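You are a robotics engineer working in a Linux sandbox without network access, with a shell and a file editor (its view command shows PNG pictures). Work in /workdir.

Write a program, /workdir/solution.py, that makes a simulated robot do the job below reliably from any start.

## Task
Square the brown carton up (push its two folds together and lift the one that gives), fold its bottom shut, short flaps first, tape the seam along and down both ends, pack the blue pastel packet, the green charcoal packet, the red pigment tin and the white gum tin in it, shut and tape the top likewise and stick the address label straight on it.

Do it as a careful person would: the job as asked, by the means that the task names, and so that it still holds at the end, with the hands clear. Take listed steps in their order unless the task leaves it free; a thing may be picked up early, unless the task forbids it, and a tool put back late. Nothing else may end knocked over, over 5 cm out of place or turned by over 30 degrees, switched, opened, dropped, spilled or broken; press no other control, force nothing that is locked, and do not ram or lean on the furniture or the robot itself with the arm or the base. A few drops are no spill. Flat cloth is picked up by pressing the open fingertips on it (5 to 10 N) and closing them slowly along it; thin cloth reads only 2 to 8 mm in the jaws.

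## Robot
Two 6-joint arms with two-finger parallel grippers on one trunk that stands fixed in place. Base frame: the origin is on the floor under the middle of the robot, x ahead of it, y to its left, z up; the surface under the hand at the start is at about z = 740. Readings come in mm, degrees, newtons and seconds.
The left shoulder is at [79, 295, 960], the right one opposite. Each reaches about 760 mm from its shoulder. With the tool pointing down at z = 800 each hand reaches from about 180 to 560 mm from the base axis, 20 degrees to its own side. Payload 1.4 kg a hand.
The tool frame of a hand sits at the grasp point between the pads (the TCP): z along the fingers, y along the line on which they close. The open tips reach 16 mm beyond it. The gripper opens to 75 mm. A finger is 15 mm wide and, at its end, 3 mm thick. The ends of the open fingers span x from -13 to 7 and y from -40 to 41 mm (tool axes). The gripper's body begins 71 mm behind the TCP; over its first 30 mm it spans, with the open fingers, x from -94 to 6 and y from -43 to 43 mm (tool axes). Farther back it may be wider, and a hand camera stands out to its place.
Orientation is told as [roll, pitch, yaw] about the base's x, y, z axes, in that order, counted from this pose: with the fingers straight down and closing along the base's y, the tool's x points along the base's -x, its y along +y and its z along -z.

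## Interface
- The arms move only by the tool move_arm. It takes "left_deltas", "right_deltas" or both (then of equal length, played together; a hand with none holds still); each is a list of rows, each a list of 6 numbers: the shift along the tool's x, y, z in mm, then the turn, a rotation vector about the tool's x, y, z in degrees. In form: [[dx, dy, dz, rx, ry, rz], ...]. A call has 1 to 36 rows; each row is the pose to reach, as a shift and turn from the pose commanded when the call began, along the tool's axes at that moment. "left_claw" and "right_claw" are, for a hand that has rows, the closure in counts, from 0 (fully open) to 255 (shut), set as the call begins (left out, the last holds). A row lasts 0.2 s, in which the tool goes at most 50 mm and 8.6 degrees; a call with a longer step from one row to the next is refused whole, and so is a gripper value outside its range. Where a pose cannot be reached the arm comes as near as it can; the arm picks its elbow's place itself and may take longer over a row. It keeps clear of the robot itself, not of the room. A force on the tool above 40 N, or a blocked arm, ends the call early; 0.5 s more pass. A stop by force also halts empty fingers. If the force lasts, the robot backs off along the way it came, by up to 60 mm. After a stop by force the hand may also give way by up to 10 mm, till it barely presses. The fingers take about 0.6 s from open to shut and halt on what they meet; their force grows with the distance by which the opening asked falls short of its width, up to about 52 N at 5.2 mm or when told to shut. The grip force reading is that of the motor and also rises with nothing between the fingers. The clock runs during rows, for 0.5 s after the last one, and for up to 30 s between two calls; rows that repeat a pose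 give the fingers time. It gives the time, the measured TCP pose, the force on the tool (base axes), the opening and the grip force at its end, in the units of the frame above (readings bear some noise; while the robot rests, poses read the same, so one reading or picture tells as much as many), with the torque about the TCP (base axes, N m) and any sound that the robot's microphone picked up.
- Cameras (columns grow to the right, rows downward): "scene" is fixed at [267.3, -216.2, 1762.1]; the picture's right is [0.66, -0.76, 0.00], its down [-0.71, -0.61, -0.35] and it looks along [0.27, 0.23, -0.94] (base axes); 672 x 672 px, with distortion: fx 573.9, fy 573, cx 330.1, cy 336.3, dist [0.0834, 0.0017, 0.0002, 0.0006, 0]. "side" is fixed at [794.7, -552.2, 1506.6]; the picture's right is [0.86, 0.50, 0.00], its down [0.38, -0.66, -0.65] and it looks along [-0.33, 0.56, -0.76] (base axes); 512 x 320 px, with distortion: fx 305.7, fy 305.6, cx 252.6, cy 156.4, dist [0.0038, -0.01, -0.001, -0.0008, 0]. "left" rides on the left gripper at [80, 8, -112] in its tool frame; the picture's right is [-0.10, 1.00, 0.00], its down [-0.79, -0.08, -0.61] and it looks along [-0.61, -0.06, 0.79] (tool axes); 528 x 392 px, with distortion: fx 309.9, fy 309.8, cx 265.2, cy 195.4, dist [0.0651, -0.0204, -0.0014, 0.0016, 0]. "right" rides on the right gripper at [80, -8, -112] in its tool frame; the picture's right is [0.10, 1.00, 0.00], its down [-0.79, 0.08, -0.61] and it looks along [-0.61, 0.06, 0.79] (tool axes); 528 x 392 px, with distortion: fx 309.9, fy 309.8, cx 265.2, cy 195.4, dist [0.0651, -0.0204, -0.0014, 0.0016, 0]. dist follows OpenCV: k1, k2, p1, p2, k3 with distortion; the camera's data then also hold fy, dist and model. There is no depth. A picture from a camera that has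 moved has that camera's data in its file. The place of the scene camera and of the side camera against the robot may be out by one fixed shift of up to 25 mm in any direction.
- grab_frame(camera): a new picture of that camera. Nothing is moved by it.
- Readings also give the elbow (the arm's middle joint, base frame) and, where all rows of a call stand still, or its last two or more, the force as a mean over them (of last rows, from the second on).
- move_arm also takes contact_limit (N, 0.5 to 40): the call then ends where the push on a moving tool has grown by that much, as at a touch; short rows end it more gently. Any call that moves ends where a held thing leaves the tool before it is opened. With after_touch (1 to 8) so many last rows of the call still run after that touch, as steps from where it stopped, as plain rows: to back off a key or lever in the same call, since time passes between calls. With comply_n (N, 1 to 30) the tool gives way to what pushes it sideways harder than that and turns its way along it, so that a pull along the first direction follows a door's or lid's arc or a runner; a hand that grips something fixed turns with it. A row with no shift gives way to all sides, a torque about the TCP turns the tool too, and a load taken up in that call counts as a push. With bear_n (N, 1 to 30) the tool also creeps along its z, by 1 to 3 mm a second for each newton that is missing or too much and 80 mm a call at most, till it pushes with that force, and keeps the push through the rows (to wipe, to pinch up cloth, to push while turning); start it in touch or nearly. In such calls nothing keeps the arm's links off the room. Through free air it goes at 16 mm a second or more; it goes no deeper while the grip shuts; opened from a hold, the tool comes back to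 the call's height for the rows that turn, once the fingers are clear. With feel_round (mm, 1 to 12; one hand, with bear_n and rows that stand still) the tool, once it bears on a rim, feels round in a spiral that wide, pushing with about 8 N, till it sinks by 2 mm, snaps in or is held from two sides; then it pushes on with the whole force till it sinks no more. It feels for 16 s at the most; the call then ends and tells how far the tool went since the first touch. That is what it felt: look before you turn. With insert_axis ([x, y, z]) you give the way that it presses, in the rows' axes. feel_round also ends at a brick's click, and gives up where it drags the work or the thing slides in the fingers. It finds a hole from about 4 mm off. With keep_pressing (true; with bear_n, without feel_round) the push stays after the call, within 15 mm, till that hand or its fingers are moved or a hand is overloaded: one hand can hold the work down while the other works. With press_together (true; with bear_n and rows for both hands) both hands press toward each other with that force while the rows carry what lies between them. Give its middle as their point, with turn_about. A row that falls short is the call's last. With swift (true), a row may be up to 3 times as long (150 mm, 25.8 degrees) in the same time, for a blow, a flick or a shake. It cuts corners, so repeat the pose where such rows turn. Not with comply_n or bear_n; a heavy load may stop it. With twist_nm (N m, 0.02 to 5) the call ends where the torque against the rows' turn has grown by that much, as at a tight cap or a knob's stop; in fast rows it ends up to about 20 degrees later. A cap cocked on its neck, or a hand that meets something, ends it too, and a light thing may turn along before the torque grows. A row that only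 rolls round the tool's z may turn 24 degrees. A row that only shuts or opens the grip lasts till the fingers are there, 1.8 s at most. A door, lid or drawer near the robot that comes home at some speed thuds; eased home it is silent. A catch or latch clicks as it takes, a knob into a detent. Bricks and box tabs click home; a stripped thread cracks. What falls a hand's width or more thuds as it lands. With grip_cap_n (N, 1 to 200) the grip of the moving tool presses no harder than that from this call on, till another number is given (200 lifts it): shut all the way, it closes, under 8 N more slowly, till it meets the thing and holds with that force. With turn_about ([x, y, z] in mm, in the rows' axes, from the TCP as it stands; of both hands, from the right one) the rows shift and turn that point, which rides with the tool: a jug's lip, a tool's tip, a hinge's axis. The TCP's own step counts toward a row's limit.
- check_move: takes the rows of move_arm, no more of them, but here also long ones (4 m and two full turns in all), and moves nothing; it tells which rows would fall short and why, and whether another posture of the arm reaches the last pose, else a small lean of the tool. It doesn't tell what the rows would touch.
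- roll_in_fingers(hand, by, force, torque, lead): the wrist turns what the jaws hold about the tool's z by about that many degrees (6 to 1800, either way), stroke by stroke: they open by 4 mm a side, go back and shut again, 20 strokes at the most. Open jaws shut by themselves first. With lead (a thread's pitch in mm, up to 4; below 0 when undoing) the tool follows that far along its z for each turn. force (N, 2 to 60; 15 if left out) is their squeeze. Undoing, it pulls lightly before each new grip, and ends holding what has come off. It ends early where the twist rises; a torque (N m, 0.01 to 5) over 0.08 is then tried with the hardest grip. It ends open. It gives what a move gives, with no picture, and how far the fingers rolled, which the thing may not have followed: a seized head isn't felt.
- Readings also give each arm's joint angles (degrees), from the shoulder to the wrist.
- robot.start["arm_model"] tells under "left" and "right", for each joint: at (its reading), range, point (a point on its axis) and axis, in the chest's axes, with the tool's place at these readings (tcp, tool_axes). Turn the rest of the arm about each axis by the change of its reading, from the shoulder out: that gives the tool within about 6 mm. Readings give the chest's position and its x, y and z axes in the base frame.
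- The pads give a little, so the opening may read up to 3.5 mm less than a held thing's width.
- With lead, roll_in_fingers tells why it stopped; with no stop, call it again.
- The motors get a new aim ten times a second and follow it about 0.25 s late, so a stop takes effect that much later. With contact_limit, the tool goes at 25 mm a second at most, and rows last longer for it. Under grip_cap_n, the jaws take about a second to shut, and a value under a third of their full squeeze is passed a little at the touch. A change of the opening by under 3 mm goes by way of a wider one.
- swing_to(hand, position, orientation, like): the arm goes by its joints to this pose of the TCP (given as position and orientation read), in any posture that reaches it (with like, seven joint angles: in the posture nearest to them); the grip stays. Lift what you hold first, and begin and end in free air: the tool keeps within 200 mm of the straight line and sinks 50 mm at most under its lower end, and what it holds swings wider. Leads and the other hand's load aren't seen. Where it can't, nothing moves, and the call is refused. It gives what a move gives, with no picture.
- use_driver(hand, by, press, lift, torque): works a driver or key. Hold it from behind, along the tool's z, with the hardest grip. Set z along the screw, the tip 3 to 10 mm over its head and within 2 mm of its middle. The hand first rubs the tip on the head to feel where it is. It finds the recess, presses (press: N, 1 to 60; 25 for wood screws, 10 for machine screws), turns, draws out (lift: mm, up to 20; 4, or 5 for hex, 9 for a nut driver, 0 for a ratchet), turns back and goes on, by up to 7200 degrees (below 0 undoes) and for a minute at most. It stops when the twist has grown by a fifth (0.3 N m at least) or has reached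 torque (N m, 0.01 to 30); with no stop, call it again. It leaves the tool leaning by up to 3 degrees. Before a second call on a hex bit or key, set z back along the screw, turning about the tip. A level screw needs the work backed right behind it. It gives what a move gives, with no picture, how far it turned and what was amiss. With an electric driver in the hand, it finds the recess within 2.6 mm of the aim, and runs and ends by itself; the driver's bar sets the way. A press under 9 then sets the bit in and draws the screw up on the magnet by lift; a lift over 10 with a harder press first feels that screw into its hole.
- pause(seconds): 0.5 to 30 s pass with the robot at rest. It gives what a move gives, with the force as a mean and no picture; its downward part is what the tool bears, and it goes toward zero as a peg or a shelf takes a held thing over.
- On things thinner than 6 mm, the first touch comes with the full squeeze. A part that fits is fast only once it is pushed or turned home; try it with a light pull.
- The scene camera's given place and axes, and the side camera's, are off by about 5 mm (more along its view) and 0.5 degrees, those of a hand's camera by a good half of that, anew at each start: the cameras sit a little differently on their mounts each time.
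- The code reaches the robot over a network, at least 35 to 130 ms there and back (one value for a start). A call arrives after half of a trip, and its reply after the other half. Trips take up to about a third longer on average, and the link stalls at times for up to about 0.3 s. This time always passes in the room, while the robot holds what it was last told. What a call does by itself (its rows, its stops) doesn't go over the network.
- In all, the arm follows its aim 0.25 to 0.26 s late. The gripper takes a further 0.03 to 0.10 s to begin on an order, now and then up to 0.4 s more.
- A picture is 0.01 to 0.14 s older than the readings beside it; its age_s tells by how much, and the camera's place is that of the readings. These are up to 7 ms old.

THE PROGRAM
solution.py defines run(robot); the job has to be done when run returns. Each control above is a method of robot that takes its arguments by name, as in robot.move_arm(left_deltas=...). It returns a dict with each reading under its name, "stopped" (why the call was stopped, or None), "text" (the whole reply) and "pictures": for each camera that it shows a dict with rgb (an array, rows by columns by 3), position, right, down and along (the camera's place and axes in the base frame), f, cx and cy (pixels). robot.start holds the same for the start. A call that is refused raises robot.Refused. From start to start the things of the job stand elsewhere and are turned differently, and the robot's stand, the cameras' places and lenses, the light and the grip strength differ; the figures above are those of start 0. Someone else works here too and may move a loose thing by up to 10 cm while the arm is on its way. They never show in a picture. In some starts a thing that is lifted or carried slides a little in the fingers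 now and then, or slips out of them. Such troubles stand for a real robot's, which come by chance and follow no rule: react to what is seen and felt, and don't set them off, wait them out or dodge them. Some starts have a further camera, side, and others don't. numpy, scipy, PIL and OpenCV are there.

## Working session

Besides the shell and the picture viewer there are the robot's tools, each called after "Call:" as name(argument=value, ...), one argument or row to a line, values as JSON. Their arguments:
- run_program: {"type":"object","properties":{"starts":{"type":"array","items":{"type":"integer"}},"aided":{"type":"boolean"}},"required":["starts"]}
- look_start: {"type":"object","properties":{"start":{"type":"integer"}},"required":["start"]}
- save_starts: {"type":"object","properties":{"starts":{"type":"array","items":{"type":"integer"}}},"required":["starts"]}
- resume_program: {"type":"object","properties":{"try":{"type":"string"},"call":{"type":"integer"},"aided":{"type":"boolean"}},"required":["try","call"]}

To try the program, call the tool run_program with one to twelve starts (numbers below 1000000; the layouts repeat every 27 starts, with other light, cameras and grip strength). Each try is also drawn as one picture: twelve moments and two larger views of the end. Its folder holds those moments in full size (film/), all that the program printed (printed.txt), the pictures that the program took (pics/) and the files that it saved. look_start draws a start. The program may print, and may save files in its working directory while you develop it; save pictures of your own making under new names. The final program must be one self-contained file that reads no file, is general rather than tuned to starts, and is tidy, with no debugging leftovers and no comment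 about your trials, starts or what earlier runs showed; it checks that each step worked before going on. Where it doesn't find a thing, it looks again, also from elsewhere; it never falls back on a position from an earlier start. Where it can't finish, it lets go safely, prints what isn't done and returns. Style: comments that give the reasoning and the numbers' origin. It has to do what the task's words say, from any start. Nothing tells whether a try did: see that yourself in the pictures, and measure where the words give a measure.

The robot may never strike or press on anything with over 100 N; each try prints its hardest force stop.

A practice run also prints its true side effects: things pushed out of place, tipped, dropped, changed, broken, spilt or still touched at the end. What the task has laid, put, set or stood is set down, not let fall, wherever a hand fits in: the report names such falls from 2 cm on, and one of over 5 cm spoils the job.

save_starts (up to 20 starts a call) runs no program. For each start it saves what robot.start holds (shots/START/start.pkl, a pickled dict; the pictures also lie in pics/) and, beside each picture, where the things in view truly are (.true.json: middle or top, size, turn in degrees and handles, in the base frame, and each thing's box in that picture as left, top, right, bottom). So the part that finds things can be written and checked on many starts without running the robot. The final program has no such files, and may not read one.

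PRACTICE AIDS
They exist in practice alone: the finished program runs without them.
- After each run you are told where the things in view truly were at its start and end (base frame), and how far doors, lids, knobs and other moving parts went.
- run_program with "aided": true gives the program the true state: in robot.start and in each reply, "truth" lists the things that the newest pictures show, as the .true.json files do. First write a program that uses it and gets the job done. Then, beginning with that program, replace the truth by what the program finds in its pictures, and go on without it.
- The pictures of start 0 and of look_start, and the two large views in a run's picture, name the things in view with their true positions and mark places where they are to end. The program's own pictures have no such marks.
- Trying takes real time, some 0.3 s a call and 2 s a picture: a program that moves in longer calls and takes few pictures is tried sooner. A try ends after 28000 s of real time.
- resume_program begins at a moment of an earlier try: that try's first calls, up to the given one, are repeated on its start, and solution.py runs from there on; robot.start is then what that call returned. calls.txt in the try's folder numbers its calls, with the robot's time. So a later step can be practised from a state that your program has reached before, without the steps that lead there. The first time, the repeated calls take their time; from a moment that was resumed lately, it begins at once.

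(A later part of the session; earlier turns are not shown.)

Call:
run_program(
  starts=[1048,1049,1050,1051,1052,1053,1054,1055,1056,1057,1058,1059],
  aided=false,
)

```text
start 1048: the program ran to its end; ended at 1506 s after 769 calls; force stops 0; side effects: none; picture: runs/100_start1048/film.png
truly, at the start (base frame, mm): brown carton middle [454.0, -134.0, 742.0], turned -66.0 degrees; blue pastel packet middle [396.0, 67.0, 752.0], turned -85.0 degrees; brown carton inside top [414.0, -152.0, 828.0], turned -66.0 degrees; green charcoal packet middle [322.0, 219.0, 751.0], turned 46.0 degrees; red pigment tin middle [651.0, -51.0, 761.0], turned -31.0 degrees; white gum tin middle [473.0, 105.0, 758.0], turned -148.0 degrees; address label middle [592.0, 184.0, 815.0], turned -77.0 degrees; brown carton front bottom flap middle [369.0, -173.0, 742.0], turned to 0.0 degrees (shut 90.0, open 0.0); brown carton left bottom flap middle [358.0, -139.0, 749.0], turned to 0.0 degrees (shut 90.0, open 0.0); brown carton left wall middle [440.0, -102.0, 749.0], turned to 2.0 degrees (shut 90.0, open 0.0); brown carton back bottom flap middle [439.0, -327.0, 752.0], turned to 0.0 degrees (shut 90.0, open 0.0); brown carton right bottom flap middle [457.0, -358.0, 745.0], turned to -0.0 degrees (shut 90.0, open 0.0); brown carton back wall middle [524.0, -289.0, 752.0], turned to 178.0 degrees (shut 90.0, open 0.0); brown carton right wall middle [539.0, -321.0, 745.0], turned to 2.0 degrees (shut 90.0, open 0.0); brown carton left top flap middle [522.0, -65.0, 749.0], turned to 0.0 degrees (shut 90.0, open 0.0); brown carton front top flap middle [540.0, -95.0, 742.0], turned to 0.0 degrees (shut 90.0, open 0.0)
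truly, at the end (base frame, mm): brown carton middle [532.0, -62.0, 792.0], turned -41.0 degrees; blue pastel packet middle [512.0, -114.0, 758.0], turned -39.0 degrees; brown carton inside top [475.0, -128.0, 748.0], turned -41.0 degrees; green charcoal packet middle [477.0, -162.0, 757.0], turned -41.0 degrees; red pigment tin middle [499.0, -103.0, 790.0], turned -69.0 degrees; white gum tin middle [452.0, -152.0, 785.0], turned 174.0 degrees; address label middle [451.0, -155.0, 845.0], turned -130.0 degrees; red tape gun middle [471.0, -535.0, 769.0], turned 10.0 degrees
truly, parts that move: brown carton front bottom flap turns from 90 (shut) to 0 (open) degrees: 0 at the start, -10.7 to 90.4 on the way, 90 at the end; brown carton left bottom flap turns from 90 (shut) to 0 (open) degrees: 0 at the start, 0 to 161.6 on the way, 93.1 at the end; brown carton left wall turns from 90 (shut) to 0 (open) degrees: 2 at the start, 2 to 135 on the way, 88.8 at the end; brown carton back bottom flap turns from 90 (shut) to 0 (open) degrees: 0 at the start, -21.3 to 90.5 on the way, 90 at the end; brown carton right bottom flap turns from 90 (shut) to 0 (open) degrees: -0 at the start, -0 to 164.8 on the way, 89.7 at the end; brown carton back wall turns from 90 (shut) to 0 (open) degrees: 178 at the start, 45 to 178 on the way, 91.2 at the end; brown carton right wall turns from 90 (shut) to 0 (open) degrees: 2 at the start, 2 to 135 on the way, 88.8 at the end; brown carton left top flap turns from 90 (shut) to 0 (open) degrees: 0 at the start, 0 to 171.2 on the way, 103.1 at the end
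the white tin was no longer in its place; trying again
the white tin was no longer in its place; trying again
a move was stopped: stopped in row 12 (left hand): the arm was blocked; the commanded pose is now the measured one; trying again
the red tin was no longer in its place; trying again

start 1049: the program ran to its end; ended at 761 s after 385 calls; force stops 0; side effects: none; picture: runs/100_start1049/film.png
truly, at the start (base frame, mm): brown carton middle [380.0, -234.0, 742.0], turned -79.0 degrees; blue pastel packet middle [342.0, -8.0, 752.0], turned -62.0 degrees; brown carton inside top [336.0, -243.0, 828.0], turned -79.0 degrees; green charcoal packet middle [532.0, 47.0, 751.0], turned -82.0 degrees; red pigment tin middle [380.0, 151.0, 761.0], turned 69.0 degrees; white gum tin middle [431.0, 3.0, 758.0], turned 91.0 degrees; address label middle [659.0, 20.0, 815.0], turned -82.0 degrees; brown carton left bottom flap middle [285.0, -217.0, 749.0], turned to 0.0 degrees (shut 90.0, open 0.0); brown carton left wall middle [373.0, -200.0, 749.0], turned to 2.0 degrees (shut 90.0, open 0.0); brown carton front bottom flap middle [288.0, -252.0, 742.0], turned to 0.0 degrees (shut 90.0, open 0.0); brown carton left top flap middle [462.0, -183.0, 749.0], turned to 0.0 degrees (shut 90.0, open 0.0); brown carton front top flap middle [472.0, -217.0, 742.0], turned to 0.0 degrees (shut 90.0, open 0.0); brown carton back wall middle [411.0, -401.0, 752.0], turned to 178.0 degrees (shut 90.0, open 0.0); brown carton back bottom flap middle [319.0, -419.0, 752.0], turned to 0.0 degrees (shut 90.0, open 0.0); brown carton back top flap middle [504.0, -384.0, 752.0], turned to 0.0 degrees (shut 90.0, open 0.0); brown carton right bottom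 flap middle [330.0, -452.0, 745.0], turned to -0.0 degrees (shut 90.0, open 0.0)
truly, at the end (base frame, mm): brown carton middle [474.0, 19.0, 792.0], turned -90.0 degrees; blue pastel packet middle [421.0, 4.0, 758.0], turned -88.0 degrees; brown carton inside top [387.0, 20.0, 748.0], turned -90.0 degrees; green charcoal packet middle [358.0, 170.0, 751.0], turned -1.0 degrees; red pigment tin middle [469.0, 352.0, 761.0], turned 69.0 degrees; white gum tin middle [470.0, 276.0, 758.0], turned 167.0 degrees; address label middle [659.0, 20.0, 815.0], turned -82.0 degrees; brown carton left top flap middle [387.0, 138.0, 882.0], turned to 0.8 degrees (shut 90.0, open 0.0); brown carton back top flap middle [301.0, 13.0, 886.0], turned to 1.2 degrees (shut 90.0, open 0.0); brown carton left wall middle [387.0, 138.0, 792.0], turned to 87.8 degrees (shut 90.0, open 0.0); brown carton front top flap middle [472.0, 19.0, 886.0], turned to 1.5 degrees (shut 90.0, open 0.0)
truly, parts that move: brown carton left bottom flap turns from 90 (shut) to 0 (open) degrees: 0 at the start, 0 to 159.7 on the way, 92 at the end; brown carton left wall turns from 90 (shut) to 0 (open) degrees: 2 at the start, 2 to 135 on the way, 87.8 at the end; brown carton front bottom flap turns from 90 (shut) to 0 (open) degrees: 0 at the start, -7.8 to 90.4 on the way, 90.3 at the end; brown carton left top flap turns from 90 (shut) to 0 (open) degrees: 0 at the start, 0 to 0.9 on the way, 0.8 at the end; brown carton front top flap turns from 90 (shut) to 0 (open) degrees: 0 at the start, 0 to 11.3 on the way, 1.5 at the end; brown carton back wall turns from 90 (shut) to 0 (open) degrees: 178 at the start, 45 to 178 on the way, 92.2 at the end; brown carton back bottom flap turns from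 90 (shut) to 0 (open) degrees: 0 at the start, -21.2 to 90.5 on the way, 90.2 at the end; brown carton back top flap turns from 90 (shut) to 0 (open) degrees: 0 at the start, -3.2 to 1.2 on the way, 1.2 at the end
the green packet was no longer in its place; trying again
no free way for the left and right hand; trying again
no free way for the left and right hand; trying again
no free way for the left and right hand; trying again
Gave up, as no free way for the left and right hand.  Not done: pack the green packet, pack the red tin, pack the white tin, fold the short top flaps, fold the long top flaps, tape the top, put the gun back, lay the label on, press the label on.

start 1050: the program ran to its end; ended at 1363 s after 703 calls; force stops 0; side effects: none; picture: runs/100_start1050/film.png
truly, at the start (base frame, mm): brown carton middle [422.0, -66.0, 742.0], turned -76.0 degrees; blue pastel packet middle [485.0, 226.0, 752.0], turned 111.0 degrees; brown carton inside top [379.0, -77.0, 828.0], turned -76.0 degrees; green charcoal packet middle [371.0, 140.0, 751.0], turned -116.0 degrees; red pigment tin middle [594.0, 139.0, 761.0], turned -25.0 degrees; white gum tin middle [688.0, 16.0, 758.0], turned 163.0 degrees; address label middle [609.0, 274.0, 815.0], turned -74.0 degrees; brown carton front bottom flap middle [331.0, -89.0, 742.0], turned to 0.0 degrees (shut 90.0, open 0.0); brown carton left bottom flap middle [326.0, -54.0, 749.0], turned to 0.0 degrees (shut 90.0, open 0.0); brown carton left wall middle [414.0, -32.0, 749.0], turned to 2.0 degrees (shut 90.0, open 0.0); brown carton back bottom flap middle [372.0, -254.0, 752.0], turned to 0.0 degrees (shut 90.0, open 0.0); brown carton right bottom flap middle [384.0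, -287.0, 745.0], turned to -0.0 degrees (shut 90.0, open 0.0); brown carton back wall middle [463.0, -231.0, 752.0], turned to 178.0 degrees (shut 90.0, open 0.0); brown carton right wall middle [471.0, -265.0, 745.0], turned to 2.0 degrees (shut 90.0, open 0.0); brown carton left top flap middle [501.0, -11.0, 749.0], turned to 0.0 degrees (shut 90.0, open 0.0); brown carton front top flap middle [513.0, -44.0, 742.0], turned to 0.0 degrees (shut 90.0, open 0.0)
truly, at the end (base frame, mm): brown carton middle [535.0, -1.0, 792.0], turned -44.0 degrees; blue pastel packet middle [505.0, -49.0, 759.0], turned 138.0 degrees; brown carton inside top [475.0, -63.0, 748.0], turned -44.0 degrees; green charcoal packet middle [468.0, -97.0, 758.0], turned 135.0 degrees; red pigment tin middle [501.0, -43.0, 792.0], turned -70.0 degrees; white gum tin middle [454.0, -88.0, 787.0], turned 120.0 degrees; address label middle [450.0, -90.0, 845.0], turned -133.0 degrees; red tape gun middle [523.0, -492.0, 769.0], turned 8.0 degrees
truly, parts that move: brown carton front bottom flap turns from 90 (shut) to 0 (open) degrees: 0 at the start, -6.2 to 90.5 on the way, 90 at the end; brown carton left bottom flap turns from 90 (shut) to 0 (open) degrees: 0 at the start, 0 to 166.6 on the way, 89.7 at the end; brown carton left wall turns from 90 (shut) to 0 (open) degrees: 2 at the start, 2 to 135 on the way, 87.8 at the end; brown carton back bottom flap turns from 90 (shut) to 0 (open) degrees: 0 at the start, -22.8 to 90.5 on the way, 90 at the end; brown carton right bottom flap turns from 90 (shut) to 0 (open) degrees: -0 at the start, -0 to 165.9 on the way, 89.7 at the end; brown carton back wall turns from 90 (shut) to 0 (open) degrees: 178 at the start, 45 to 178 on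 the way, 92.2 at the end; brown carton right wall turns from 90 (shut) to 0 (open) degrees: 2 at the start, 2 to 135 on the way, 87.8 at the end; brown carton left top flap turns from 90 (shut) to 0 (open) degrees: 0 at the start, 0 to 166.3 on the way, 100.4 at the end
the left hand cannot reach [699.  25. 744.]; trying again

start 1051: the program ran to its end; ended at 1392 s after 744 calls; force stops 0; side effects: none; picture: runs/100_start1051/film.png
truly, at the start (base frame, mm): brown carton middle [407.0, -102.0, 742.0], turned -97.0 degrees; blue pastel packet middle [400.0, 126.0, 752.0], turned -97.0 degrees; brown carton inside top [363.0, -97.0, 828.0], turned -97.0 degrees; green charcoal packet middle [312.0, 226.0, 751.0], turned -106.0 degrees; red pigment tin middle [516.0, 79.0, 761.0], turned 12.0 degrees; white gum tin middle [564.0, 304.0, 758.0], turned -19.0 degrees; address label middle [597.0, 106.0, 815.0], turned -90.0 degrees; brown carton front bottom flap middle [314.0, -91.0, 742.0], turned to 0.0 degrees (shut 90.0, open 0.0); brown carton left bottom flap middle [322.0, -57.0, 749.0], turned to 0.0 degrees (shut 90.0, open 0.0); brown carton back bottom flap middle [295.0, -260.0, 752.0], turned to 0.0 degrees (shut 90.0, open 0.0); brown carton left wall middle [411.0, -67.0, 749.0], turned to 2.0 degrees (shut 90.0, open 0.0); brown carton back wall middle [388.0, -271.0, 752.0], turned to 178.0 degrees (shut 90.0, open 0.0); brown carton right bottom flap middle [295.0, -295.0, 745.0], turned to -0.0 degrees (shut 90.0, open 0.0); brown carton right wall middle [384.0, -306.0, 745.0], turned to 2.0 degrees (shut 90.0, open 0.0); brown carton front top flap middle [501.0, -113.0, 742.0], turned to 0.0 degrees (shut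 90.0, open 0.0); brown carton left top flap middle [501.0, -77.0, 749.0], turned to 0.0 degrees (shut 90.0, open 0.0)
truly, at the end (base frame, mm): brown carton middle [531.0, -98.0, 792.0], turned -40.0 degrees; blue pastel packet middle [511.0, -150.0, 758.0], turned -36.0 degrees; brown carton inside top [476.0, -165.0, 748.0], turned -40.0 degrees; green charcoal packet middle [475.0, -199.0, 757.0], turned 143.0 degrees; red pigment tin middle [498.0, -139.0, 790.0], turned -29.0 degrees; white gum tin middle [456.0, -191.0, 785.0], turned -58.0 degrees; address label middle [448.0, -195.0, 845.0], turned -130.0 degrees; red tape gun middle [475.0, -484.0, 769.0], turned 10.0 degrees
truly, parts that move: brown carton front bottom flap turns from 90 (shut) to 0 (open) degrees: 0 at the start, -7.1 to 90.5 on the way, 90 at the end; brown carton left bottom flap turns from 90 (shut) to 0 (open) degrees: 0 at the start, 0 to 162.8 on the way, 93.7 at the end; brown carton back bottom flap turns from 90 (shut) to 0 (open) degrees: 0 at the start, -31.3 to 90.5 on the way, 90 at the end; brown carton left wall turns from 90 (shut) to 0 (open) degrees: 2 at the start, 2 to 135 on the way, 88.8 at the end; brown carton back wall turns from 90 (shut) to 0 (open) degrees: 178 at the start, 45 to 178 on the way, 91.2 at the end; brown carton right bottom flap turns from 90 (shut) to 0 (open) degrees: -0 at the start, -0 to 165.9 on the way, 89.7 at the end; brown carton right wall turns from 90 (shut) to 0 (open) degrees: 2 at the start, 2 to 135 on the way, 88.8 at the end; brown carton front top flap turns from 90 (shut) to 0 (open) degrees: 0 at the start, -7.9 to 90.4 on the way, 90 at the end
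the white tin was no longer in its place; trying again
the red tin was no longer in its place; trying again

start 1052: the program ran to its end; ended at 1465 s after 732 calls; force stops 0; side effects: none; picture: runs/100_start1052/film.png
truly, at the start (base frame, mm): brown carton middle [404.0, -208.0, 742.0], turned -67.0 degrees; blue pastel packet middle [415.0, -5.0, 752.0], turned -87.0 degrees; brown carton inside top [363.0, -226.0, 828.0], turned -67.0 degrees; green charcoal packet middle [314.0, 44.0, 751.0], turned -86.0 degrees; red pigment tin middle [604.0, 138.0, 761.0], turned -66.0 degrees; white gum tin middle [503.0, 18.0, 758.0], turned 99.0 degrees; address label middle [630.0, -23.0, 815.0], turned -108.0 degrees; brown carton left bottom flap middle [307.0, -211.0, 749.0], turned to 0.0 degrees (shut 90.0, open 0.0); brown carton front bottom flap middle [317.0, -245.0, 742.0], turned to 0.0 degrees (shut 90.0, open 0.0); brown carton left wall middle [390.0, -176.0, 749.0], turned to 2.0 degrees (shut 90.0, open 0.0); brown carton back bottom flap middle [384.0, -401.0, 752.0], turned to 0.0 degrees (shut 90.0, open 0.0); brown carton back wall middle [471.0, -364.0, 752.0], turned to 178.0 degrees (shut 90.0, open 0.0); brown carton left top flap middle [473.0, -140.0, 749.0], turned to 0.0 degrees (shut 90.0, open 0.0); brown carton front top flap middle [490.0, -171.0, 742.0], turned to 0.0 degrees (shut 90.0, open 0.0); brown carton right bottom flap middle [402.0, -432.0, 745.0], turned to -0.0 degrees (shut 90.0, open 0.0); brown carton right wall middle [485.0, -397.0, 745.0], turned to 2.0 degrees (shut 90.0, open 0.0)
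truly, at the end (base frame, mm): brown carton middle [477.0, -189.0, 792.0], turned -60.0 degrees; blue pastel packet middle [435.0, -232.0, 758.0], turned -58.0 degrees; brown carton inside top [402.0, -233.0, 748.0], turned -60.0 degrees; green charcoal packet middle [376.0, -261.0, 758.0], turned -59.0 degrees; red pigment tin middle [434.0, -218.0, 790.0], turned -49.0 degrees; white gum tin middle [373.0, -256.0, 787.0], turned 36.0 degrees; address label middle [372.0, -253.0, 845.0], turned -149.0 degrees; brown carton back top flap middle [368.0, -260.0, 843.0], turned to 90.2 degrees (shut 90.0, open 0.0); brown carton right top flap middle [442.0, -305.0, 834.0], turned to 97.2 degrees (shut 90.0, open 0.0); red tape gun middle [473.0, -635.0, 769.0], turned 9.0 degrees; brown carton back wall middle [330.0, -282.0, 792.0], turned to 92.3 degrees (shut 90.0, open 0.0); brown carton right wall middle [465.0, -341.0, 792.0], turned to 87.7 degrees (shut 90.0, open 0.0)
truly, parts that move: brown carton left bottom flap turns from 90 (shut) to 0 (open) degrees: 0 at the start, 0 to 163.3 on the way, 89.7 at the end; brown carton front bottom flap turns from 90 (shut) to 0 (open) degrees: 0 at the start, -8.8 to 90.5 on the way, 90 at the end; brown carton left wall turns from 90 (shut) to 0 (open) degrees: 2 at the start, 2 to 135 on the way, 87.7 at the end; brown carton back bottom flap turns from 90 (shut) to 0 (open) degrees: 0 at the start, -29 to 90.5 on the way, 90 at the end; brown carton back wall turns from 90 (shut) to 0 (open) degrees: 178 at the start, 45 to 178 on the way, 92.3 at the end; brown carton left top flap turns from 90 (shut) to 0 (open) degrees: 0 at the start, 0 to 165.7 on the way, 100.1 at the end; brown carton front top flap turns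 from 90 (shut) to 0 (open) degrees: 0 at the start, -6.3 to 90.5 on the way, 90.2 at the end; brown carton right bottom flap turns from 90 (shut) to 0 (open) degrees: -0 at the start, -0 to 164 on the way, 89.7 at the end

start 1053: the program ran to its end; ended at 1368 s after 705 calls; force stops 0; side effects: none; picture: runs/100_start1053/film.png
truly, at the start (base frame, mm): brown carton middle [450.0, -11.0, 742.0], turned -94.0 degrees; blue pastel packet middle [522.0, 183.0, 752.0], turned 84.0 degrees; brown carton inside top [405.0, -9.0, 828.0], turned -94.0 degrees; green charcoal packet middle [449.0, 226.0, 751.0], turned -95.0 degrees; red pigment tin middle [548.0, 316.0, 761.0], turned -129.0 degrees; white gum tin middle [680.0, 86.0, 758.0], turned 86.0 degrees; address label middle [644.0, 208.0, 815.0], turned -85.0 degrees; brown carton back bottom flap middle [345.0, -175.0, 752.0], turned to 0.0 degrees (shut 90.0, open 0.0); brown carton front bottom flap middle [356.0, -5.0, 742.0], turned to 0.0 degrees (shut 90.0, open 0.0); brown carton left bottom flap middle [362.0, 29.0, 749.0], turned to 0.0 degrees (shut 90.0, open 0.0); brown carton right bottom flap middle [347.0, -210.0, 745.0], turned to -0.0 degrees (shut 90.0, open 0.0); brown carton back wall middle [439.0, -181.0, 752.0], turned to 178.0 degrees (shut 90.0, open 0.0); brown carton left wall middle [452.0, 24.0, 749.0], turned to 2.0 degrees (shut 90.0, open 0.0); brown carton right wall middle [437.0, -216.0, 745.0], turned to 2.0 degrees (shut 90.0, open 0.0); brown carton back top flap middle [532.0, -187.0, 752.0], turned to 0.0 degrees (shut 90.0, open 0.0); brown carton front top flap middle [543.0, -17.0, 742.0], turned to 0.0 degrees (shut 90.0, open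 0.0)
truly, at the end (base frame, mm): brown carton middle [547.0, -6.0, 792.0], turned -41.0 degrees; blue pastel packet middle [524.0, -57.0, 758.0], turned 140.0 degrees; brown carton inside top [490.0, -72.0, 748.0], turned -41.0 degrees; green charcoal packet middle [482.0, -102.0, 758.0], turned 139.0 degrees; red pigment tin middle [513.0, -48.0, 790.0], turned -169.0 degrees; white gum tin middle [472.0, -99.0, 787.0], turned 45.0 degrees; address label middle [472.0, -97.0, 845.0], turned -130.0 degrees; red tape gun middle [473.0, -433.0, 769.0], turned 10.0 degrees
truly, parts that move: brown carton back bottom flap turns from 90 (shut) to 0 (open) degrees: 0 at the start, -30.8 to 90.5 on the way, 90 at the end; brown carton front bottom flap turns from 90 (shut) to 0 (open) degrees: 0 at the start, -8.5 to 90.4 on the way, 90 at the end; brown carton left bottom flap turns from 90 (shut) to 0 (open) degrees: 0 at the start, 0 to 160.6 on the way, 89.7 at the end; brown carton right bottom flap turns from 90 (shut) to 0 (open) degrees: -0 at the start, -0 to 162.6 on the way, 89.7 at the end; brown carton back wall turns from 90 (shut) to 0 (open) degrees: 178 at the start, 45 to 178 on the way, 92.3 at the end; brown carton left wall turns from 90 (shut) to 0 (open) degrees: 2 at the start, 2 to 135 on the way, 87.7 at the end; brown carton right wall turns from 90 (shut) to 0 (open) degrees: 2 at the start, 2 to 135 on the way, 87.7 at the end; brown carton back top flap turns from 90 (shut) to 0 (open) degrees: 0 at the start, -7.1 to 90.5 on the way, 90.1 at the end

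start 1054: the program ran to its end; ended at 1489 s after 762 calls; force stops 0; side effects: none; picture: runs/100_start1054/film.png
truly, at the start (base frame, mm): brown carton middle [505.0, -115.0, 742.0], turned -90.0 degrees; blue pastel packet middle [464.0, 185.0, 752.0], turned -95.0 degrees; brown carton inside top [460.0, -115.0, 828.0], turned -90.0 degrees; green charcoal packet middle [363.0, 136.0, 751.0], turned -60.0 degrees; red pigment tin middle [548.0, 47.0, 761.0], turned -84.0 degrees; white gum tin middle [572.0, 182.0, 758.0], turned 19.0 degrees; address label middle [670.0, 105.0, 815.0], turned -90.0 degrees; brown carton front bottom flap middle [411.0, -115.0, 742.0], turned to 0.0 degrees (shut 90.0, open 0.0); brown carton left bottom flap middle [415.0, -80.0, 749.0], turned to 0.0 degrees (shut 90.0, open 0.0); brown carton back bottom flap middle [411.0, -285.0, 752.0], turned to 0.0 degrees (shut 90.0, open 0.0); brown carton left wall middle [505.0, -80.0, 749.0], turned to 2.0 degrees (shut 90.0, open 0.0); brown carton right bottom flap middle [415.0, -320.0, 745.0], turned to -0.0 degrees (shut 90.0, open 0.0); brown carton back wall middle [505.0, -285.0, 752.0], turned to 178.0 degrees (shut 90.0, open 0.0); brown carton right wall middle [505.0, -320.0, 745.0], turned to 2.0 degrees (shut 90.0, open 0.0); brown carton left top flap middle [595.0, -80.0, 749.0], turned to 0.0 degrees (shut 90.0, open 0.0); brown carton front top flap middle [599.0, -115.0, 742.0], turned to 0.0 degrees (shut 90.0, open 0.0)
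truly, at the end (base frame, mm): blue pastel packet middle [518.0, -143.0, 758.0], turned 140.0 degrees; brown carton inside top [488.0, -159.0, 748.0], turned -40.0 degrees; red pigment tin middle [508.0, -131.0, 790.0], turned -124.0 degrees; white gum tin middle [469.0, -185.0, 787.0], turned -23.0 degrees; address label middle [460.0, -180.0, 845.0], turned -130.0 degrees; red tape gun middle [529.0, -540.0, 769.0], turned 10.0 degrees
truly, parts that move: brown carton front bottom flap turns from 90 (shut) to 0 (open) degrees: 0 at the start, -4.4 to 90.7 on the way, 90 at the end; brown carton left bottom flap turns from 90 (shut) to 0 (open) degrees: 0 at the start, 0 to 162.3 on the way, 89.7 at the end; brown carton back bottom flap turns from 90 (shut) to 0 (open) degrees: 0 at the start, -22.6 to 90.8 on the way, 90 at the end; brown carton left wall turns from 90 (shut) to 0 (open) degrees: 2 at the start, 2 to 135 on the way, 90.1 at the end; brown carton right bottom flap turns from 90 (shut) to 0 (open) degrees: -0 at the start, -0 to 164 on the way, 89.7 at the end; brown carton back wall turns from 90 (shut) to 0 (open) degrees: 178 at the start, 45 to 178 on the way, 89.9 at the end; brown carton right wall turns from 90 (shut) to 0 (open) degrees: 2 at the start, 2 to 135 on the way, 90.1 at the end; brown carton left top flap turns from 90 (shut) to 0 (open) degrees: 0 at the start, -0.4 to 171.9 on the way, 103.6 at the end
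the robot refuses the way; trying again

start 1055: the program ran to its end; ended at 1305 s after 666 calls; force stops 0; side effects: none; picture: runs/100_start1055/film.png
truly, at the start (base frame, mm): brown carton middle [508.0, -55.0, 742.0], turned -80.0 degrees; blue pastel packet middle [513.0, 327.0, 752.0], turned -171.0 degrees; brown carton inside top [464.0, -62.0, 828.0], turned -80.0 degrees; green charcoal packet middle [446.0, 189.0, 751.0], turned 68.0 degrees; red pigment tin middle [552.0, 238.0, 761.0], turned -94.0 degrees; white gum tin middle [530.0, 159.0, 758.0], turned 63.0 degrees; address label middle [641.0, 187.0, 815.0], turned -104.0 degrees; brown carton front bottom flap middle [415.0, -71.0, 742.0], turned to 0.0 degrees (shut 90.0, open 0.0); brown carton left bottom flap middle [413.0, -35.0, 749.0], turned to 0.0 degrees (shut 90.0, open 0.0); brown carton back bottom flap middle [444.0, -238.0, 752.0], turned to 0.0 degrees (shut 90.0, open 0.0); brown carton right bottom flap middle [454.0, -272.0, 745.0], turned to -0.0 degrees (shut 90.0, open 0.0); brown carton left wall middle [502.0, -20.0, 749.0], turned to 2.0 degrees (shut 90.0, open 0.0); brown carton back wall middle [537.0, -222.0, 752.0], turned to 178.0 degrees (shut 90.0, open 0.0); brown carton right wall middle [543.0, -257.0, 745.0], turned to 2.0 degrees (shut 90.0, open 0.0); brown carton left top flap middle [591.0, -5.0, 749.0], turned to 0.0 degrees (shut 90.0, open 0.0); brown carton front top flap middle [600.0, -39.0, 742.0], turned to 0.0 degrees (shut 90.0, open 0.0)
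truly, at the end (base frame, mm): brown carton middle [537.0, 2.0, 792.0], turned -44.0 degrees; blue pastel packet middle [507.0, -45.0, 759.0], turned 138.0 degrees; brown carton inside top [476.0, -60.0, 748.0], turned -44.0 degrees; green charcoal packet middle [463.0, -95.0, 758.0], turned -44.0 degrees; red pigment tin middle [498.0, -36.0, 792.0], turned -138.0 degrees; white gum tin middle [454.0, -86.0, 787.0], turned 20.0 degrees; address label middle [447.0, -92.0, 845.0], turned -136.0 degrees; red tape gun middle [522.0, -440.0, 769.0], turned 8.0 degrees
truly, parts that move: brown carton front bottom flap turns from 90 (shut) to 0 (open) degrees: 0 at the start, -7.4 to 90.5 on the way, 90 at the end; brown carton left bottom flap turns from 90 (shut) to 0 (open) degrees: 0 at the start, 0 to 162.1 on the way, 89.7 at the end; brown carton back bottom flap turns from 90 (shut) to 0 (open) degrees: 0 at the start, -29 to 90.5 on the way, 90 at the end; brown carton right bottom flap turns from 90 (shut) to 0 (open) degrees: -0 at the start, -0 to 163.5 on the way, 89.7 at the end; brown carton left wall turns from 90 (shut) to 0 (open) degrees: 2 at the start, 2 to 135 on the way, 87.8 at the end; brown carton back wall turns from 90 (shut) to 0 (open) degrees: 178 at the start, 45 to 178 on the way, 92.2 at the end; brown carton right wall turns from 90 (shut) to 0 (open) degrees: 2 at the start, 2 to 135 on the way, 87.8 at the end; brown carton left top flap turns from 90 (shut) to 0 (open) degrees: 0 at the start, 0 to 160.8 on the way, 97.2 at the end

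start 1056: the program ran to its end; ended at 1209 s after 300 calls; force stops 0; side effects: none; picture: runs/100_start1056/film.png
truly, at the start (base frame, mm): brown carton middle [459.0, -98.0, 742.0], turned -93.0 degrees; blue pastel packet middle [471.0, 99.0, 752.0], turned 3.0 degrees; brown carton inside top [415.0, -96.0, 828.0], turned -93.0 degrees; green charcoal packet middle [336.0, 248.0, 751.0], turned -19.0 degrees; red pigment tin middle [568.0, 267.0, 761.0], turned 103.0 degrees; white gum tin middle [444.0, 240.0, 758.0], turned 175.0 degrees; address label middle [620.0, 155.0, 815.0], turned -90.0 degrees; brown carton front bottom flap middle [365.0, -94.0, 742.0], turned to 0.0 degrees (shut 90.0, open 0.0); brown carton left bottom flap middle [371.0, -59.0, 749.0], turned to 0.0 degrees (shut 90.0, open 0.0); brown carton back bottom flap middle [357.0, -263.0, 752.0], turned to 0.0 degrees (shut 90.0, open 0.0); brown carton left wall middle [461.0, -63.0, 749.0], turned to 2.0 degrees (shut 90.0, open 0.0); brown carton right bottom flap middle [359.0, -298.0, 745.0], turned to -0.0 degrees (shut 90.0, open 0.0); brown carton back wall middle [451.0, -268.0, 752.0], turned to 178.0 degrees (shut 90.0, open 0.0); brown carton right wall middle [449.0, -303.0, 745.0], turned to 2.0 degrees (shut 90.0, open 0.0); brown carton left top flap middle [551.0, -67.0, 749.0], turned to 0.0 degrees (shut 90.0, open 0.0); brown carton front top flap middle [553.0, -103.0, 742.0], turned to 0.0 degrees (shut 90.0, open 0.0)
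truly, at the end (base frame, mm): brown carton middle [317.0, -199.0, 858.0], turned 93.0 degrees; blue pastel packet middle [441.0, 485.0, 752.0], turned 1.0 degrees; brown carton inside top [269.0, -119.0, 830.0], turned 93.0 degrees; green charcoal packet middle [336.0, 248.0, 751.0], turned -19.0 degrees; red pigment tin middle [335.0, 483.0, 761.0], turned 89.0 degrees; white gum tin middle [444.0, 240.0, 758.0], turned 175.0 degrees; address label middle [620.0, 155.0, 815.0], turned -90.0 degrees; brown carton right top flap middle [401.0, -69.0, 973.0], turned to -0.0 degrees (shut 90.0, open 0.0); brown carton right wall middle [311.0, -74.0, 973.0], turned to 71.3 degrees (shut 90.0, open 0.0); brown carton front top flap middle [411.0, -195.0, 858.0], turned to -1.1 degrees (shut 90.0, open 0.0); brown carton right bottom flap middle [221.0, -79.0, 973.0], turned to -0.8 degrees (shut 90.0, open 0.0); brown carton front bottom flap middle [225.0, -211.0, 860.0], turned to -9.7 degrees (shut 90.0, open 0.0); brown carton back top flap middle [402.0, -22.0, 857.0], turned to 1.2 degrees (shut 90.0, open 0.0); brown carton back wall middle [309.0, -26.0, 857.0], turned to 108.7 degrees (shut 90.0, open 0.0); brown carton left top flap middle [405.0, -146.0, 743.0], turned to 1.2 degrees (shut 90.0, open 0.0); brown carton back bottom flap middle [215.0, -27.0, 855.0], turned to -5.3 degrees (shut 90.0, open 0.0)
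truly, parts that move: brown carton front bottom flap turns from 90 (shut) to 0 (open) degrees: 0 at the start, -22.4 to 0.2 on the way, -9.7 at the end; brown carton left bottom flap turns from 90 (shut) to 0 (open) degrees: 0 at the start, 0 to 0.8 on the way, 0.8 at the end; brown carton back bottom flap turns from 90 (shut) to 0 (open) degrees: 0 at the start, -30.2 to 13 on the way, -5.3 at the end; brown carton left wall turns from 90 (shut) to 0 (open) degrees: 2 at the start, 2 to 135 on the way, 71.3 at the end; brown carton right bottom flap turns from 90 (shut) to 0 (open) degrees: -0 at the start, -11.7 to 9.7 on the way, -0.8 at the end; brown carton back wall turns from 90 (shut) to 0 (open) degrees: 178 at the start, 45 to 178 on the way, 108.7 at the end; brown carton right wall turns from 90 (shut) to 0 (open) degrees: 2 at the start, 2 to 135 on the way, 71.3 at the end; brown carton left top flap turns from 90 (shut) to 0 (open) degrees: 0 at the start, 0 to 1.2 on the way, 1.2 at the end
the robot refuses the way; trying again
the carton was not seen as expected; trying again
the carton was not found; trying again
the carton was not found; trying again
Gave up, as the carton was not found.  Not done: fold the short bottom flaps, fold the long bottom flaps, tape the bottom, turn the carton over, pack the blue packet, pack the green packet, pack the red tin, pack the white tin, fold the short top flaps, fold the long top flaps, tape the top, put the gun back, lay the label on, press the label on.

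start 1057: the program ran to its end; ended at 1384 s after 730 calls; force stops 0; side effects: none; picture: runs/100_start1057/film.png
truly, at the start (base frame, mm): brown carton middle [355.0, -145.0, 742.0], turned -89.0 degrees; blue pastel packet middle [486.0, 71.0, 752.0], turned -93.0 degrees; brown carton inside top [310.0, -146.0, 828.0], turned -89.0 degrees; green charcoal packet middle [288.0, 132.0, 751.0], turned 124.0 degrees; red pigment tin middle [557.0, -44.0, 761.0], turned 37.0 degrees; white gum tin middle [394.0, 92.0, 758.0], turned -105.0 degrees; address label middle [606.0, 139.0, 815.0], turned -104.0 degrees; brown carton back wall middle [359.0, -314.0, 752.0], turned to 178.0 degrees (shut 90.0, open 0.0); brown carton back bottom flap middle [265.0, -316.0, 752.0], turned to 0.0 degrees (shut 90.0, open 0.0); brown carton front bottom flap middle [261.0, -147.0, 742.0], turned to 0.0 degrees (shut 90.0, open 0.0); brown carton left wall middle [354.0, -110.0, 749.0], turned to 2.0 degrees (shut 90.0, open 0.0); brown carton left bottom flap middle [264.0, -111.0, 749.0], turned to 0.0 degrees (shut 90.0, open 0.0); brown carton right wall middle [359.0, -350.0, 745.0], turned to 2.0 degrees (shut 90.0, open 0.0); brown carton right bottom flap middle [270.0, -352.0, 745.0], turned to -0.0 degrees (shut 90.0, open 0.0); brown carton back top flap middle [452.0, -312.0, 752.0], turned to 0.0 degrees (shut 90.0, open 0.0); brown carton front top flap middle [449.0, -143.0, 742.0], turned to 0.0 degrees (shut 90.0, open 0.0)
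truly, at the end (base frame, mm): brown carton middle [505.0, -11.0, 792.0], turned -38.0 degrees; blue pastel packet middle [483.0, -65.0, 758.0], turned -35.0 degrees; brown carton inside top [451.0, -79.0, 748.0], turned -38.0 degrees; green charcoal packet middle [445.0, -113.0, 758.0], turned 141.0 degrees; red pigment tin middle [472.0, -55.0, 790.0], turned 0.0 degrees; white gum tin middle [436.0, -111.0, 787.0], turned -142.0 degrees; address label middle [429.0, -110.0, 845.0], turned -127.0 degrees; red tape gun middle [425.0, -540.0, 769.0], turned 9.0 degrees
truly, parts that move: brown carton back wall turns from 90 (shut) to 0 (open) degrees: 178 at the start, 45 to 178 on the way, 92.3 at the end; brown carton back bottom flap turns from 90 (shut) to 0 (open) degrees: 0 at the start, -21.8 to 90.5 on the way, 90 at the end; brown carton front bottom flap turns from 90 (shut) to 0 (open) degrees: 0 at the start, -6.2 to 90.5 on the way, 90 at the end; brown carton left wall turns from 90 (shut) to 0 (open) degrees: 2 at the start, 2 to 135 on the way, 87.7 at the end; brown carton left bottom flap turns from 90 (shut) to 0 (open) degrees: 0 at the start, 0 to 163.7 on the way, 89.7 at the end; brown carton right wall turns from 90 (shut) to 0 (open) degrees: 2 at the start, 2 to 135 on the way, 87.7 at the end; brown carton right bottom flap turns from 90 (shut) to 0 (open) degrees: -0 at the start, -0 to 166.5 on the way, 89.7 at the end; brown carton back top flap turns from 90 (shut) to 0 (open) degrees: 0 at the start, -8.4 to 90.5 on the way, 90.3 at the end
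the green packet was no longer in its place; trying again

start 1058: the program ran to its end; ended at 1420 s after 727 calls; force stops 0; side effects: none; picture: runs/100_start1058/film.png
truly, at the start (base frame, mm): brown carton middle [515.0, -101.0, 742.0], turned -89.0 degrees; blue pastel packet middle [484.0, 115.0, 752.0], turned 65.0 degrees; brown carton inside top [470.0, -102.0, 828.0], turned -89.0 degrees; green charcoal packet middle [400.0, 133.0, 751.0], turned 95.0 degrees; red pigment tin middle [655.0, 101.0, 761.0], turned -96.0 degrees; white gum tin middle [640.0, 170.0, 758.0], turned -20.0 degrees; address label middle [763.0, 154.0, 815.0], turned -55.0 degrees; brown carton front bottom flap middle [421.0, -102.0, 742.0], turned to 0.0 degrees (shut 90.0, open 0.0); brown carton left bottom flap middle [425.0, -67.0, 749.0], turned to 0.0 degrees (shut 90.0, open 0.0); brown carton back bottom flap middle [423.0, -272.0, 752.0], turned to 0.0 degrees (shut 90.0, open 0.0); brown carton left wall middle [515.0, -66.0, 749.0], turned to 2.0 degrees (shut 90.0, open 0.0); brown carton right bottom flap middle [427.0, -307.0, 745.0], turned to -0.0 degrees (shut 90.0, open 0.0); brown carton back wall middle [517.0, -271.0, 752.0], turned to 178.0 degrees (shut 90.0, open 0.0); brown carton right wall middle [517.0, -306.0, 745.0], turned to 2.0 degrees (shut 90.0, open 0.0); brown carton left top flap middle [604.0, -65.0, 749.0], turned to 0.0 degrees (shut 90.0, open 0.0); brown carton front top flap middle [609.0, -100.0, 742.0], turned to 0.0 degrees (shut 90.0, open 0.0)
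truly, at the end (base frame, mm): brown carton middle [536.0, -90.0, 792.0], turned -41.0 degrees; blue pastel packet middle [517.0, -133.0, 758.0], turned -41.0 degrees; brown carton inside top [480.0, -156.0, 748.0], turned -41.0 degrees; green charcoal packet middle [458.0, -187.0, 758.0], turned 139.0 degrees; red pigment tin middle [503.0, -130.0, 790.0], turned -161.0 degrees; white gum tin middle [455.0, -180.0, 787.0], turned -60.0 degrees; address label middle [448.0, -182.0, 845.0], turned -130.0 degrees
truly, parts that move: brown carton front bottom flap turns from 90 (shut) to 0 (open) degrees: 0 at the start, -1.4 to 90.5 on the way, 90 at the end; brown carton left bottom flap turns from 90 (shut) to 0 (open) degrees: 0 at the start, 0 to 161.4 on the way, 89.7 at the end; brown carton back bottom flap turns from 90 (shut) to 0 (open) degrees: 0 at the start, -22.3 to 90.5 on the way, 90 at the end; brown carton left wall turns from 90 (shut) to 0 (open) degrees: 2 at the start, 2 to 135 on the way, 91.7 at the end; brown carton right bottom flap turns from 90 (shut) to 0 (open) degrees: -0 at the start, -0 to 164.4 on the way, 89.7 at the end; brown carton back wall turns from 90 (shut) to 0 (open) degrees: 178 at the start, 45 to 178 on the way, 88.3 at the end; brown carton right wall turns from 90 (shut) to 0 (open) degrees: 2 at the start, 2 to 135 on the way, 91.7 at the end; brown carton left top flap turns from 90 (shut) to 0 (open) degrees: 0 at the start, 0 to 160.4 on the way, 96.6 at the end
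the blue packet was no longer in its place; trying again

start 1059: the program ran to its end; ended at 1289 s after 701 calls; force stops 0; side effects: none; picture: runs/100_start1059/film.png
truly, at the start (base frame, mm): brown carton middle [455.0, -65.0, 742.0], turned -90.0 degrees; blue pastel packet middle [427.0, 185.0, 752.0], turned 106.0 degrees; brown carton inside top [410.0, -65.0, 828.0], turned -90.0 degrees; green charcoal packet middle [335.0, 150.0, 751.0], turned -94.0 degrees; red pigment tin middle [531.0, 276.0, 761.0], turned -90.0 degrees; white gum tin middle [603.0, 266.0, 758.0], turned -108.0 degrees; address label middle [620.0, 155.0, 815.0], turned -90.0 degrees; brown carton left bottom flap middle [365.0, -30.0, 749.0], turned to 0.0 degrees (shut 90.0, open 0.0); brown carton front bottom flap middle [361.0, -65.0, 742.0], turned to 0.0 degrees (shut 90.0, open 0.0); brown carton left wall middle [455.0, -30.0, 749.0], turned to 2.0 degrees (shut 90.0, open 0.0); brown carton back bottom flap middle [361.0, -235.0, 752.0], turned to 0.0 degrees (shut 90.0, open 0.0); brown carton right bottom flap middle [365.0, -270.0, 745.0], turned to -0.0 degrees (shut 90.0, open 0.0); brown carton back wall middle [455.0, -235.0, 752.0], turned to 178.0 degrees (shut 90.0, open 0.0); brown carton left top flap middle [545.0, -30.0, 749.0], turned to 0.0 degrees (shut 90.0, open 0.0); brown carton right wall middle [455.0, -270.0, 745.0], turned to 2.0 degrees (shut 90.0, open 0.0); brown carton front top flap middle [549.0, -65.0, 742.0], turned to 0.0 degrees (shut 90.0, open 0.0)
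truly, at the end (base frame, mm): brown carton middle [521.0, -50.0, 792.0], turned -40.0 degrees; blue pastel packet middle [496.0, -105.0, 758.0], turned 143.0 degrees; brown carton inside top [465.0, -116.0, 748.0], turned -40.0 degrees; green charcoal packet middle [447.0, -149.0, 758.0], turned -39.0 degrees; red pigment tin middle [483.0, -88.0, 790.0], turned -131.0 degrees; white gum tin middle [442.0, -144.0, 787.0], turned 133.0 degrees; address label middle [441.0, -149.0, 845.0], turned -129.0 degrees; red tape gun middle [472.0, -483.0, 769.0], turned 9.0 degrees
truly, parts that move: brown carton left bottom flap turns from 90 (shut) to 0 (open) degrees: 0 at the start, 0 to 159 on the way, 89.7 at the end; brown carton front bottom flap turns from 90 (shut) to 0 (open) degrees: 0 at the start, -7.9 to 90.4 on the way, 90 at the end; brown carton left wall turns from 90 (shut) to 0 (open) degrees: 2 at the start, 2 to 135 on the way, 87.7 at the end; brown carton back bottom flap turns from 90 (shut) to 0 (open) degrees: 0 at the start, -23.2 to 90.5 on the way, 90 at the end; brown carton right bottom flap turns from 90 (shut) to 0 (open) degrees: -0 at the start, -0 to 168 on the way, 89.7 at the end; brown carton back wall turns from 90 (shut) to 0 (open) degrees: 178 at the start, 45 to 178 on the way, 92.3 at the end; brown carton left top flap turns from 90 (shut) to 0 (open) degrees: 0 at the start, 0 to 164 on the way, 98.9 at the end; brown carton right wall turns from 90 (shut) to 0 (open) degrees: 2 at the start, 2 to 135 on the way, 87.7 at the end
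the green packet was no longer in its place; trying again
```

```bash
cd /workdir; cmp solution.py dev/final_e.py && echo same; cat runs/100_start1056/printed.txt; cat runs/100_start1049/printed.txt; timeout 40 python dev/ends1.py 100 l 0; cp v/a.png v/b_l.png
```

```text
same
the robot refuses the way; trying again
the carton was not seen as expected; trying again
the carton was not found; trying again
the carton was not found; trying again
Gave up, as the carton was not found.  Not done: fold the short bottom flaps, fold the long bottom flaps, tape the bottom, turn the carton over, pack the blue packet, pack the green packet, pack the red tin, pack the white tin, fold the short top flaps, fold the long top flaps, tape the top, put the gun back, lay the label on, press the label on.
the green packet was no longer in its place; trying again
no free way for the left and right hand; trying again
no free way for the left and right hand; trying again
no free way for the left and right hand; trying again
Gave up, as no free way for the left and right hand.  Not done: pack the green packet, pack the red tin, pack the white tin, fold the short top flaps, fold the long top flaps, tape the top, put the gun back, lay the label on, press the label on.
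```

View /workdir/runs/100_start1056/film.png

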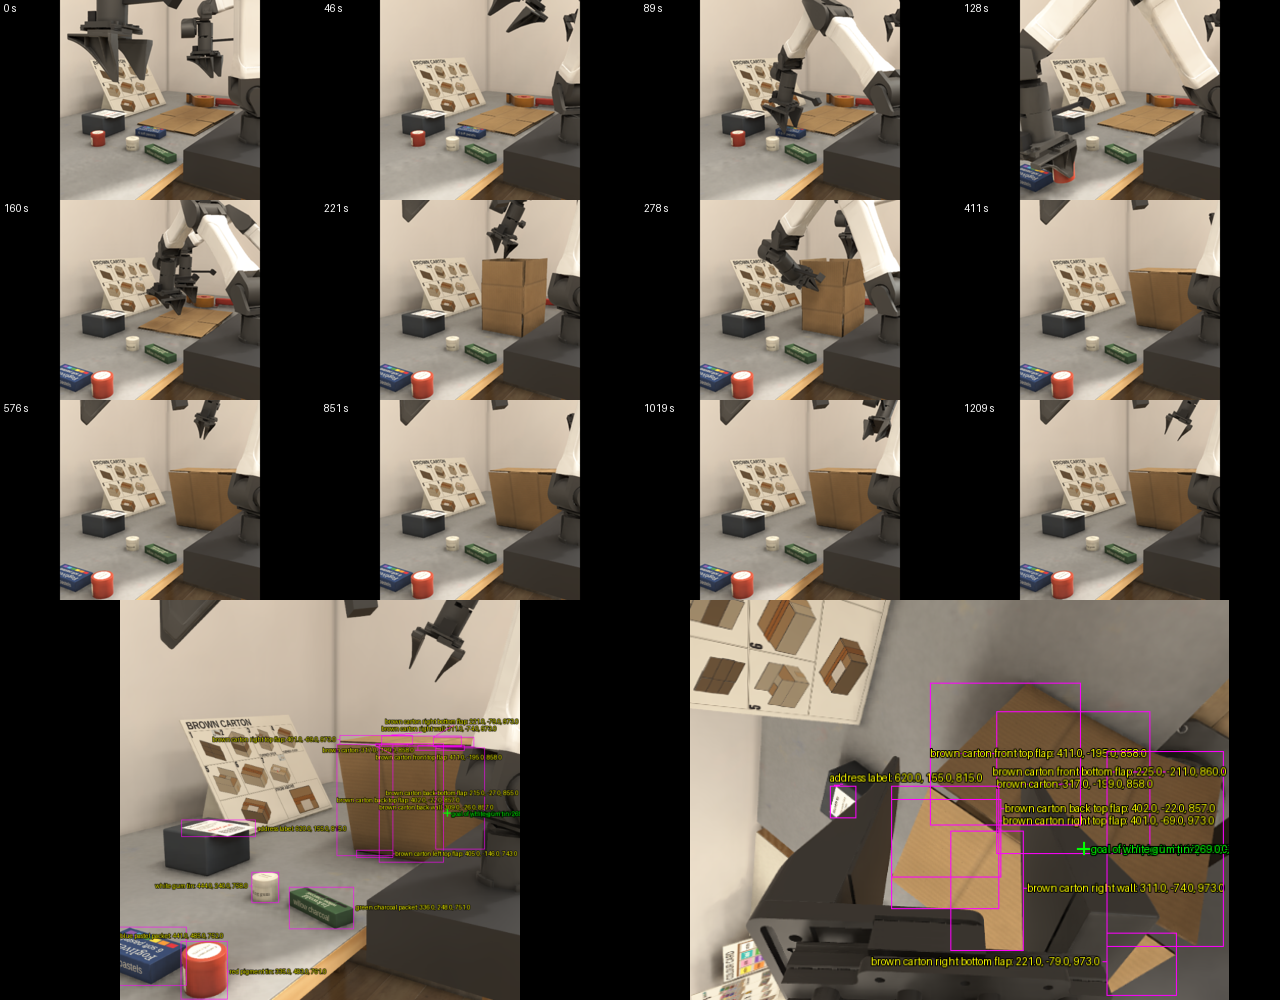

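```bash
cd /workdir; timeout 10 python dev/ends1.py 100 r 0; cp v/a.png v/b_r.png; timeout 10 python dev/ends1.py 100 l; cp v/a.png v/t_l.png; timeout 10 python dev/ends1.py 100 r; cp v/a.png v/t_r.png
```

```text
(no output)
```

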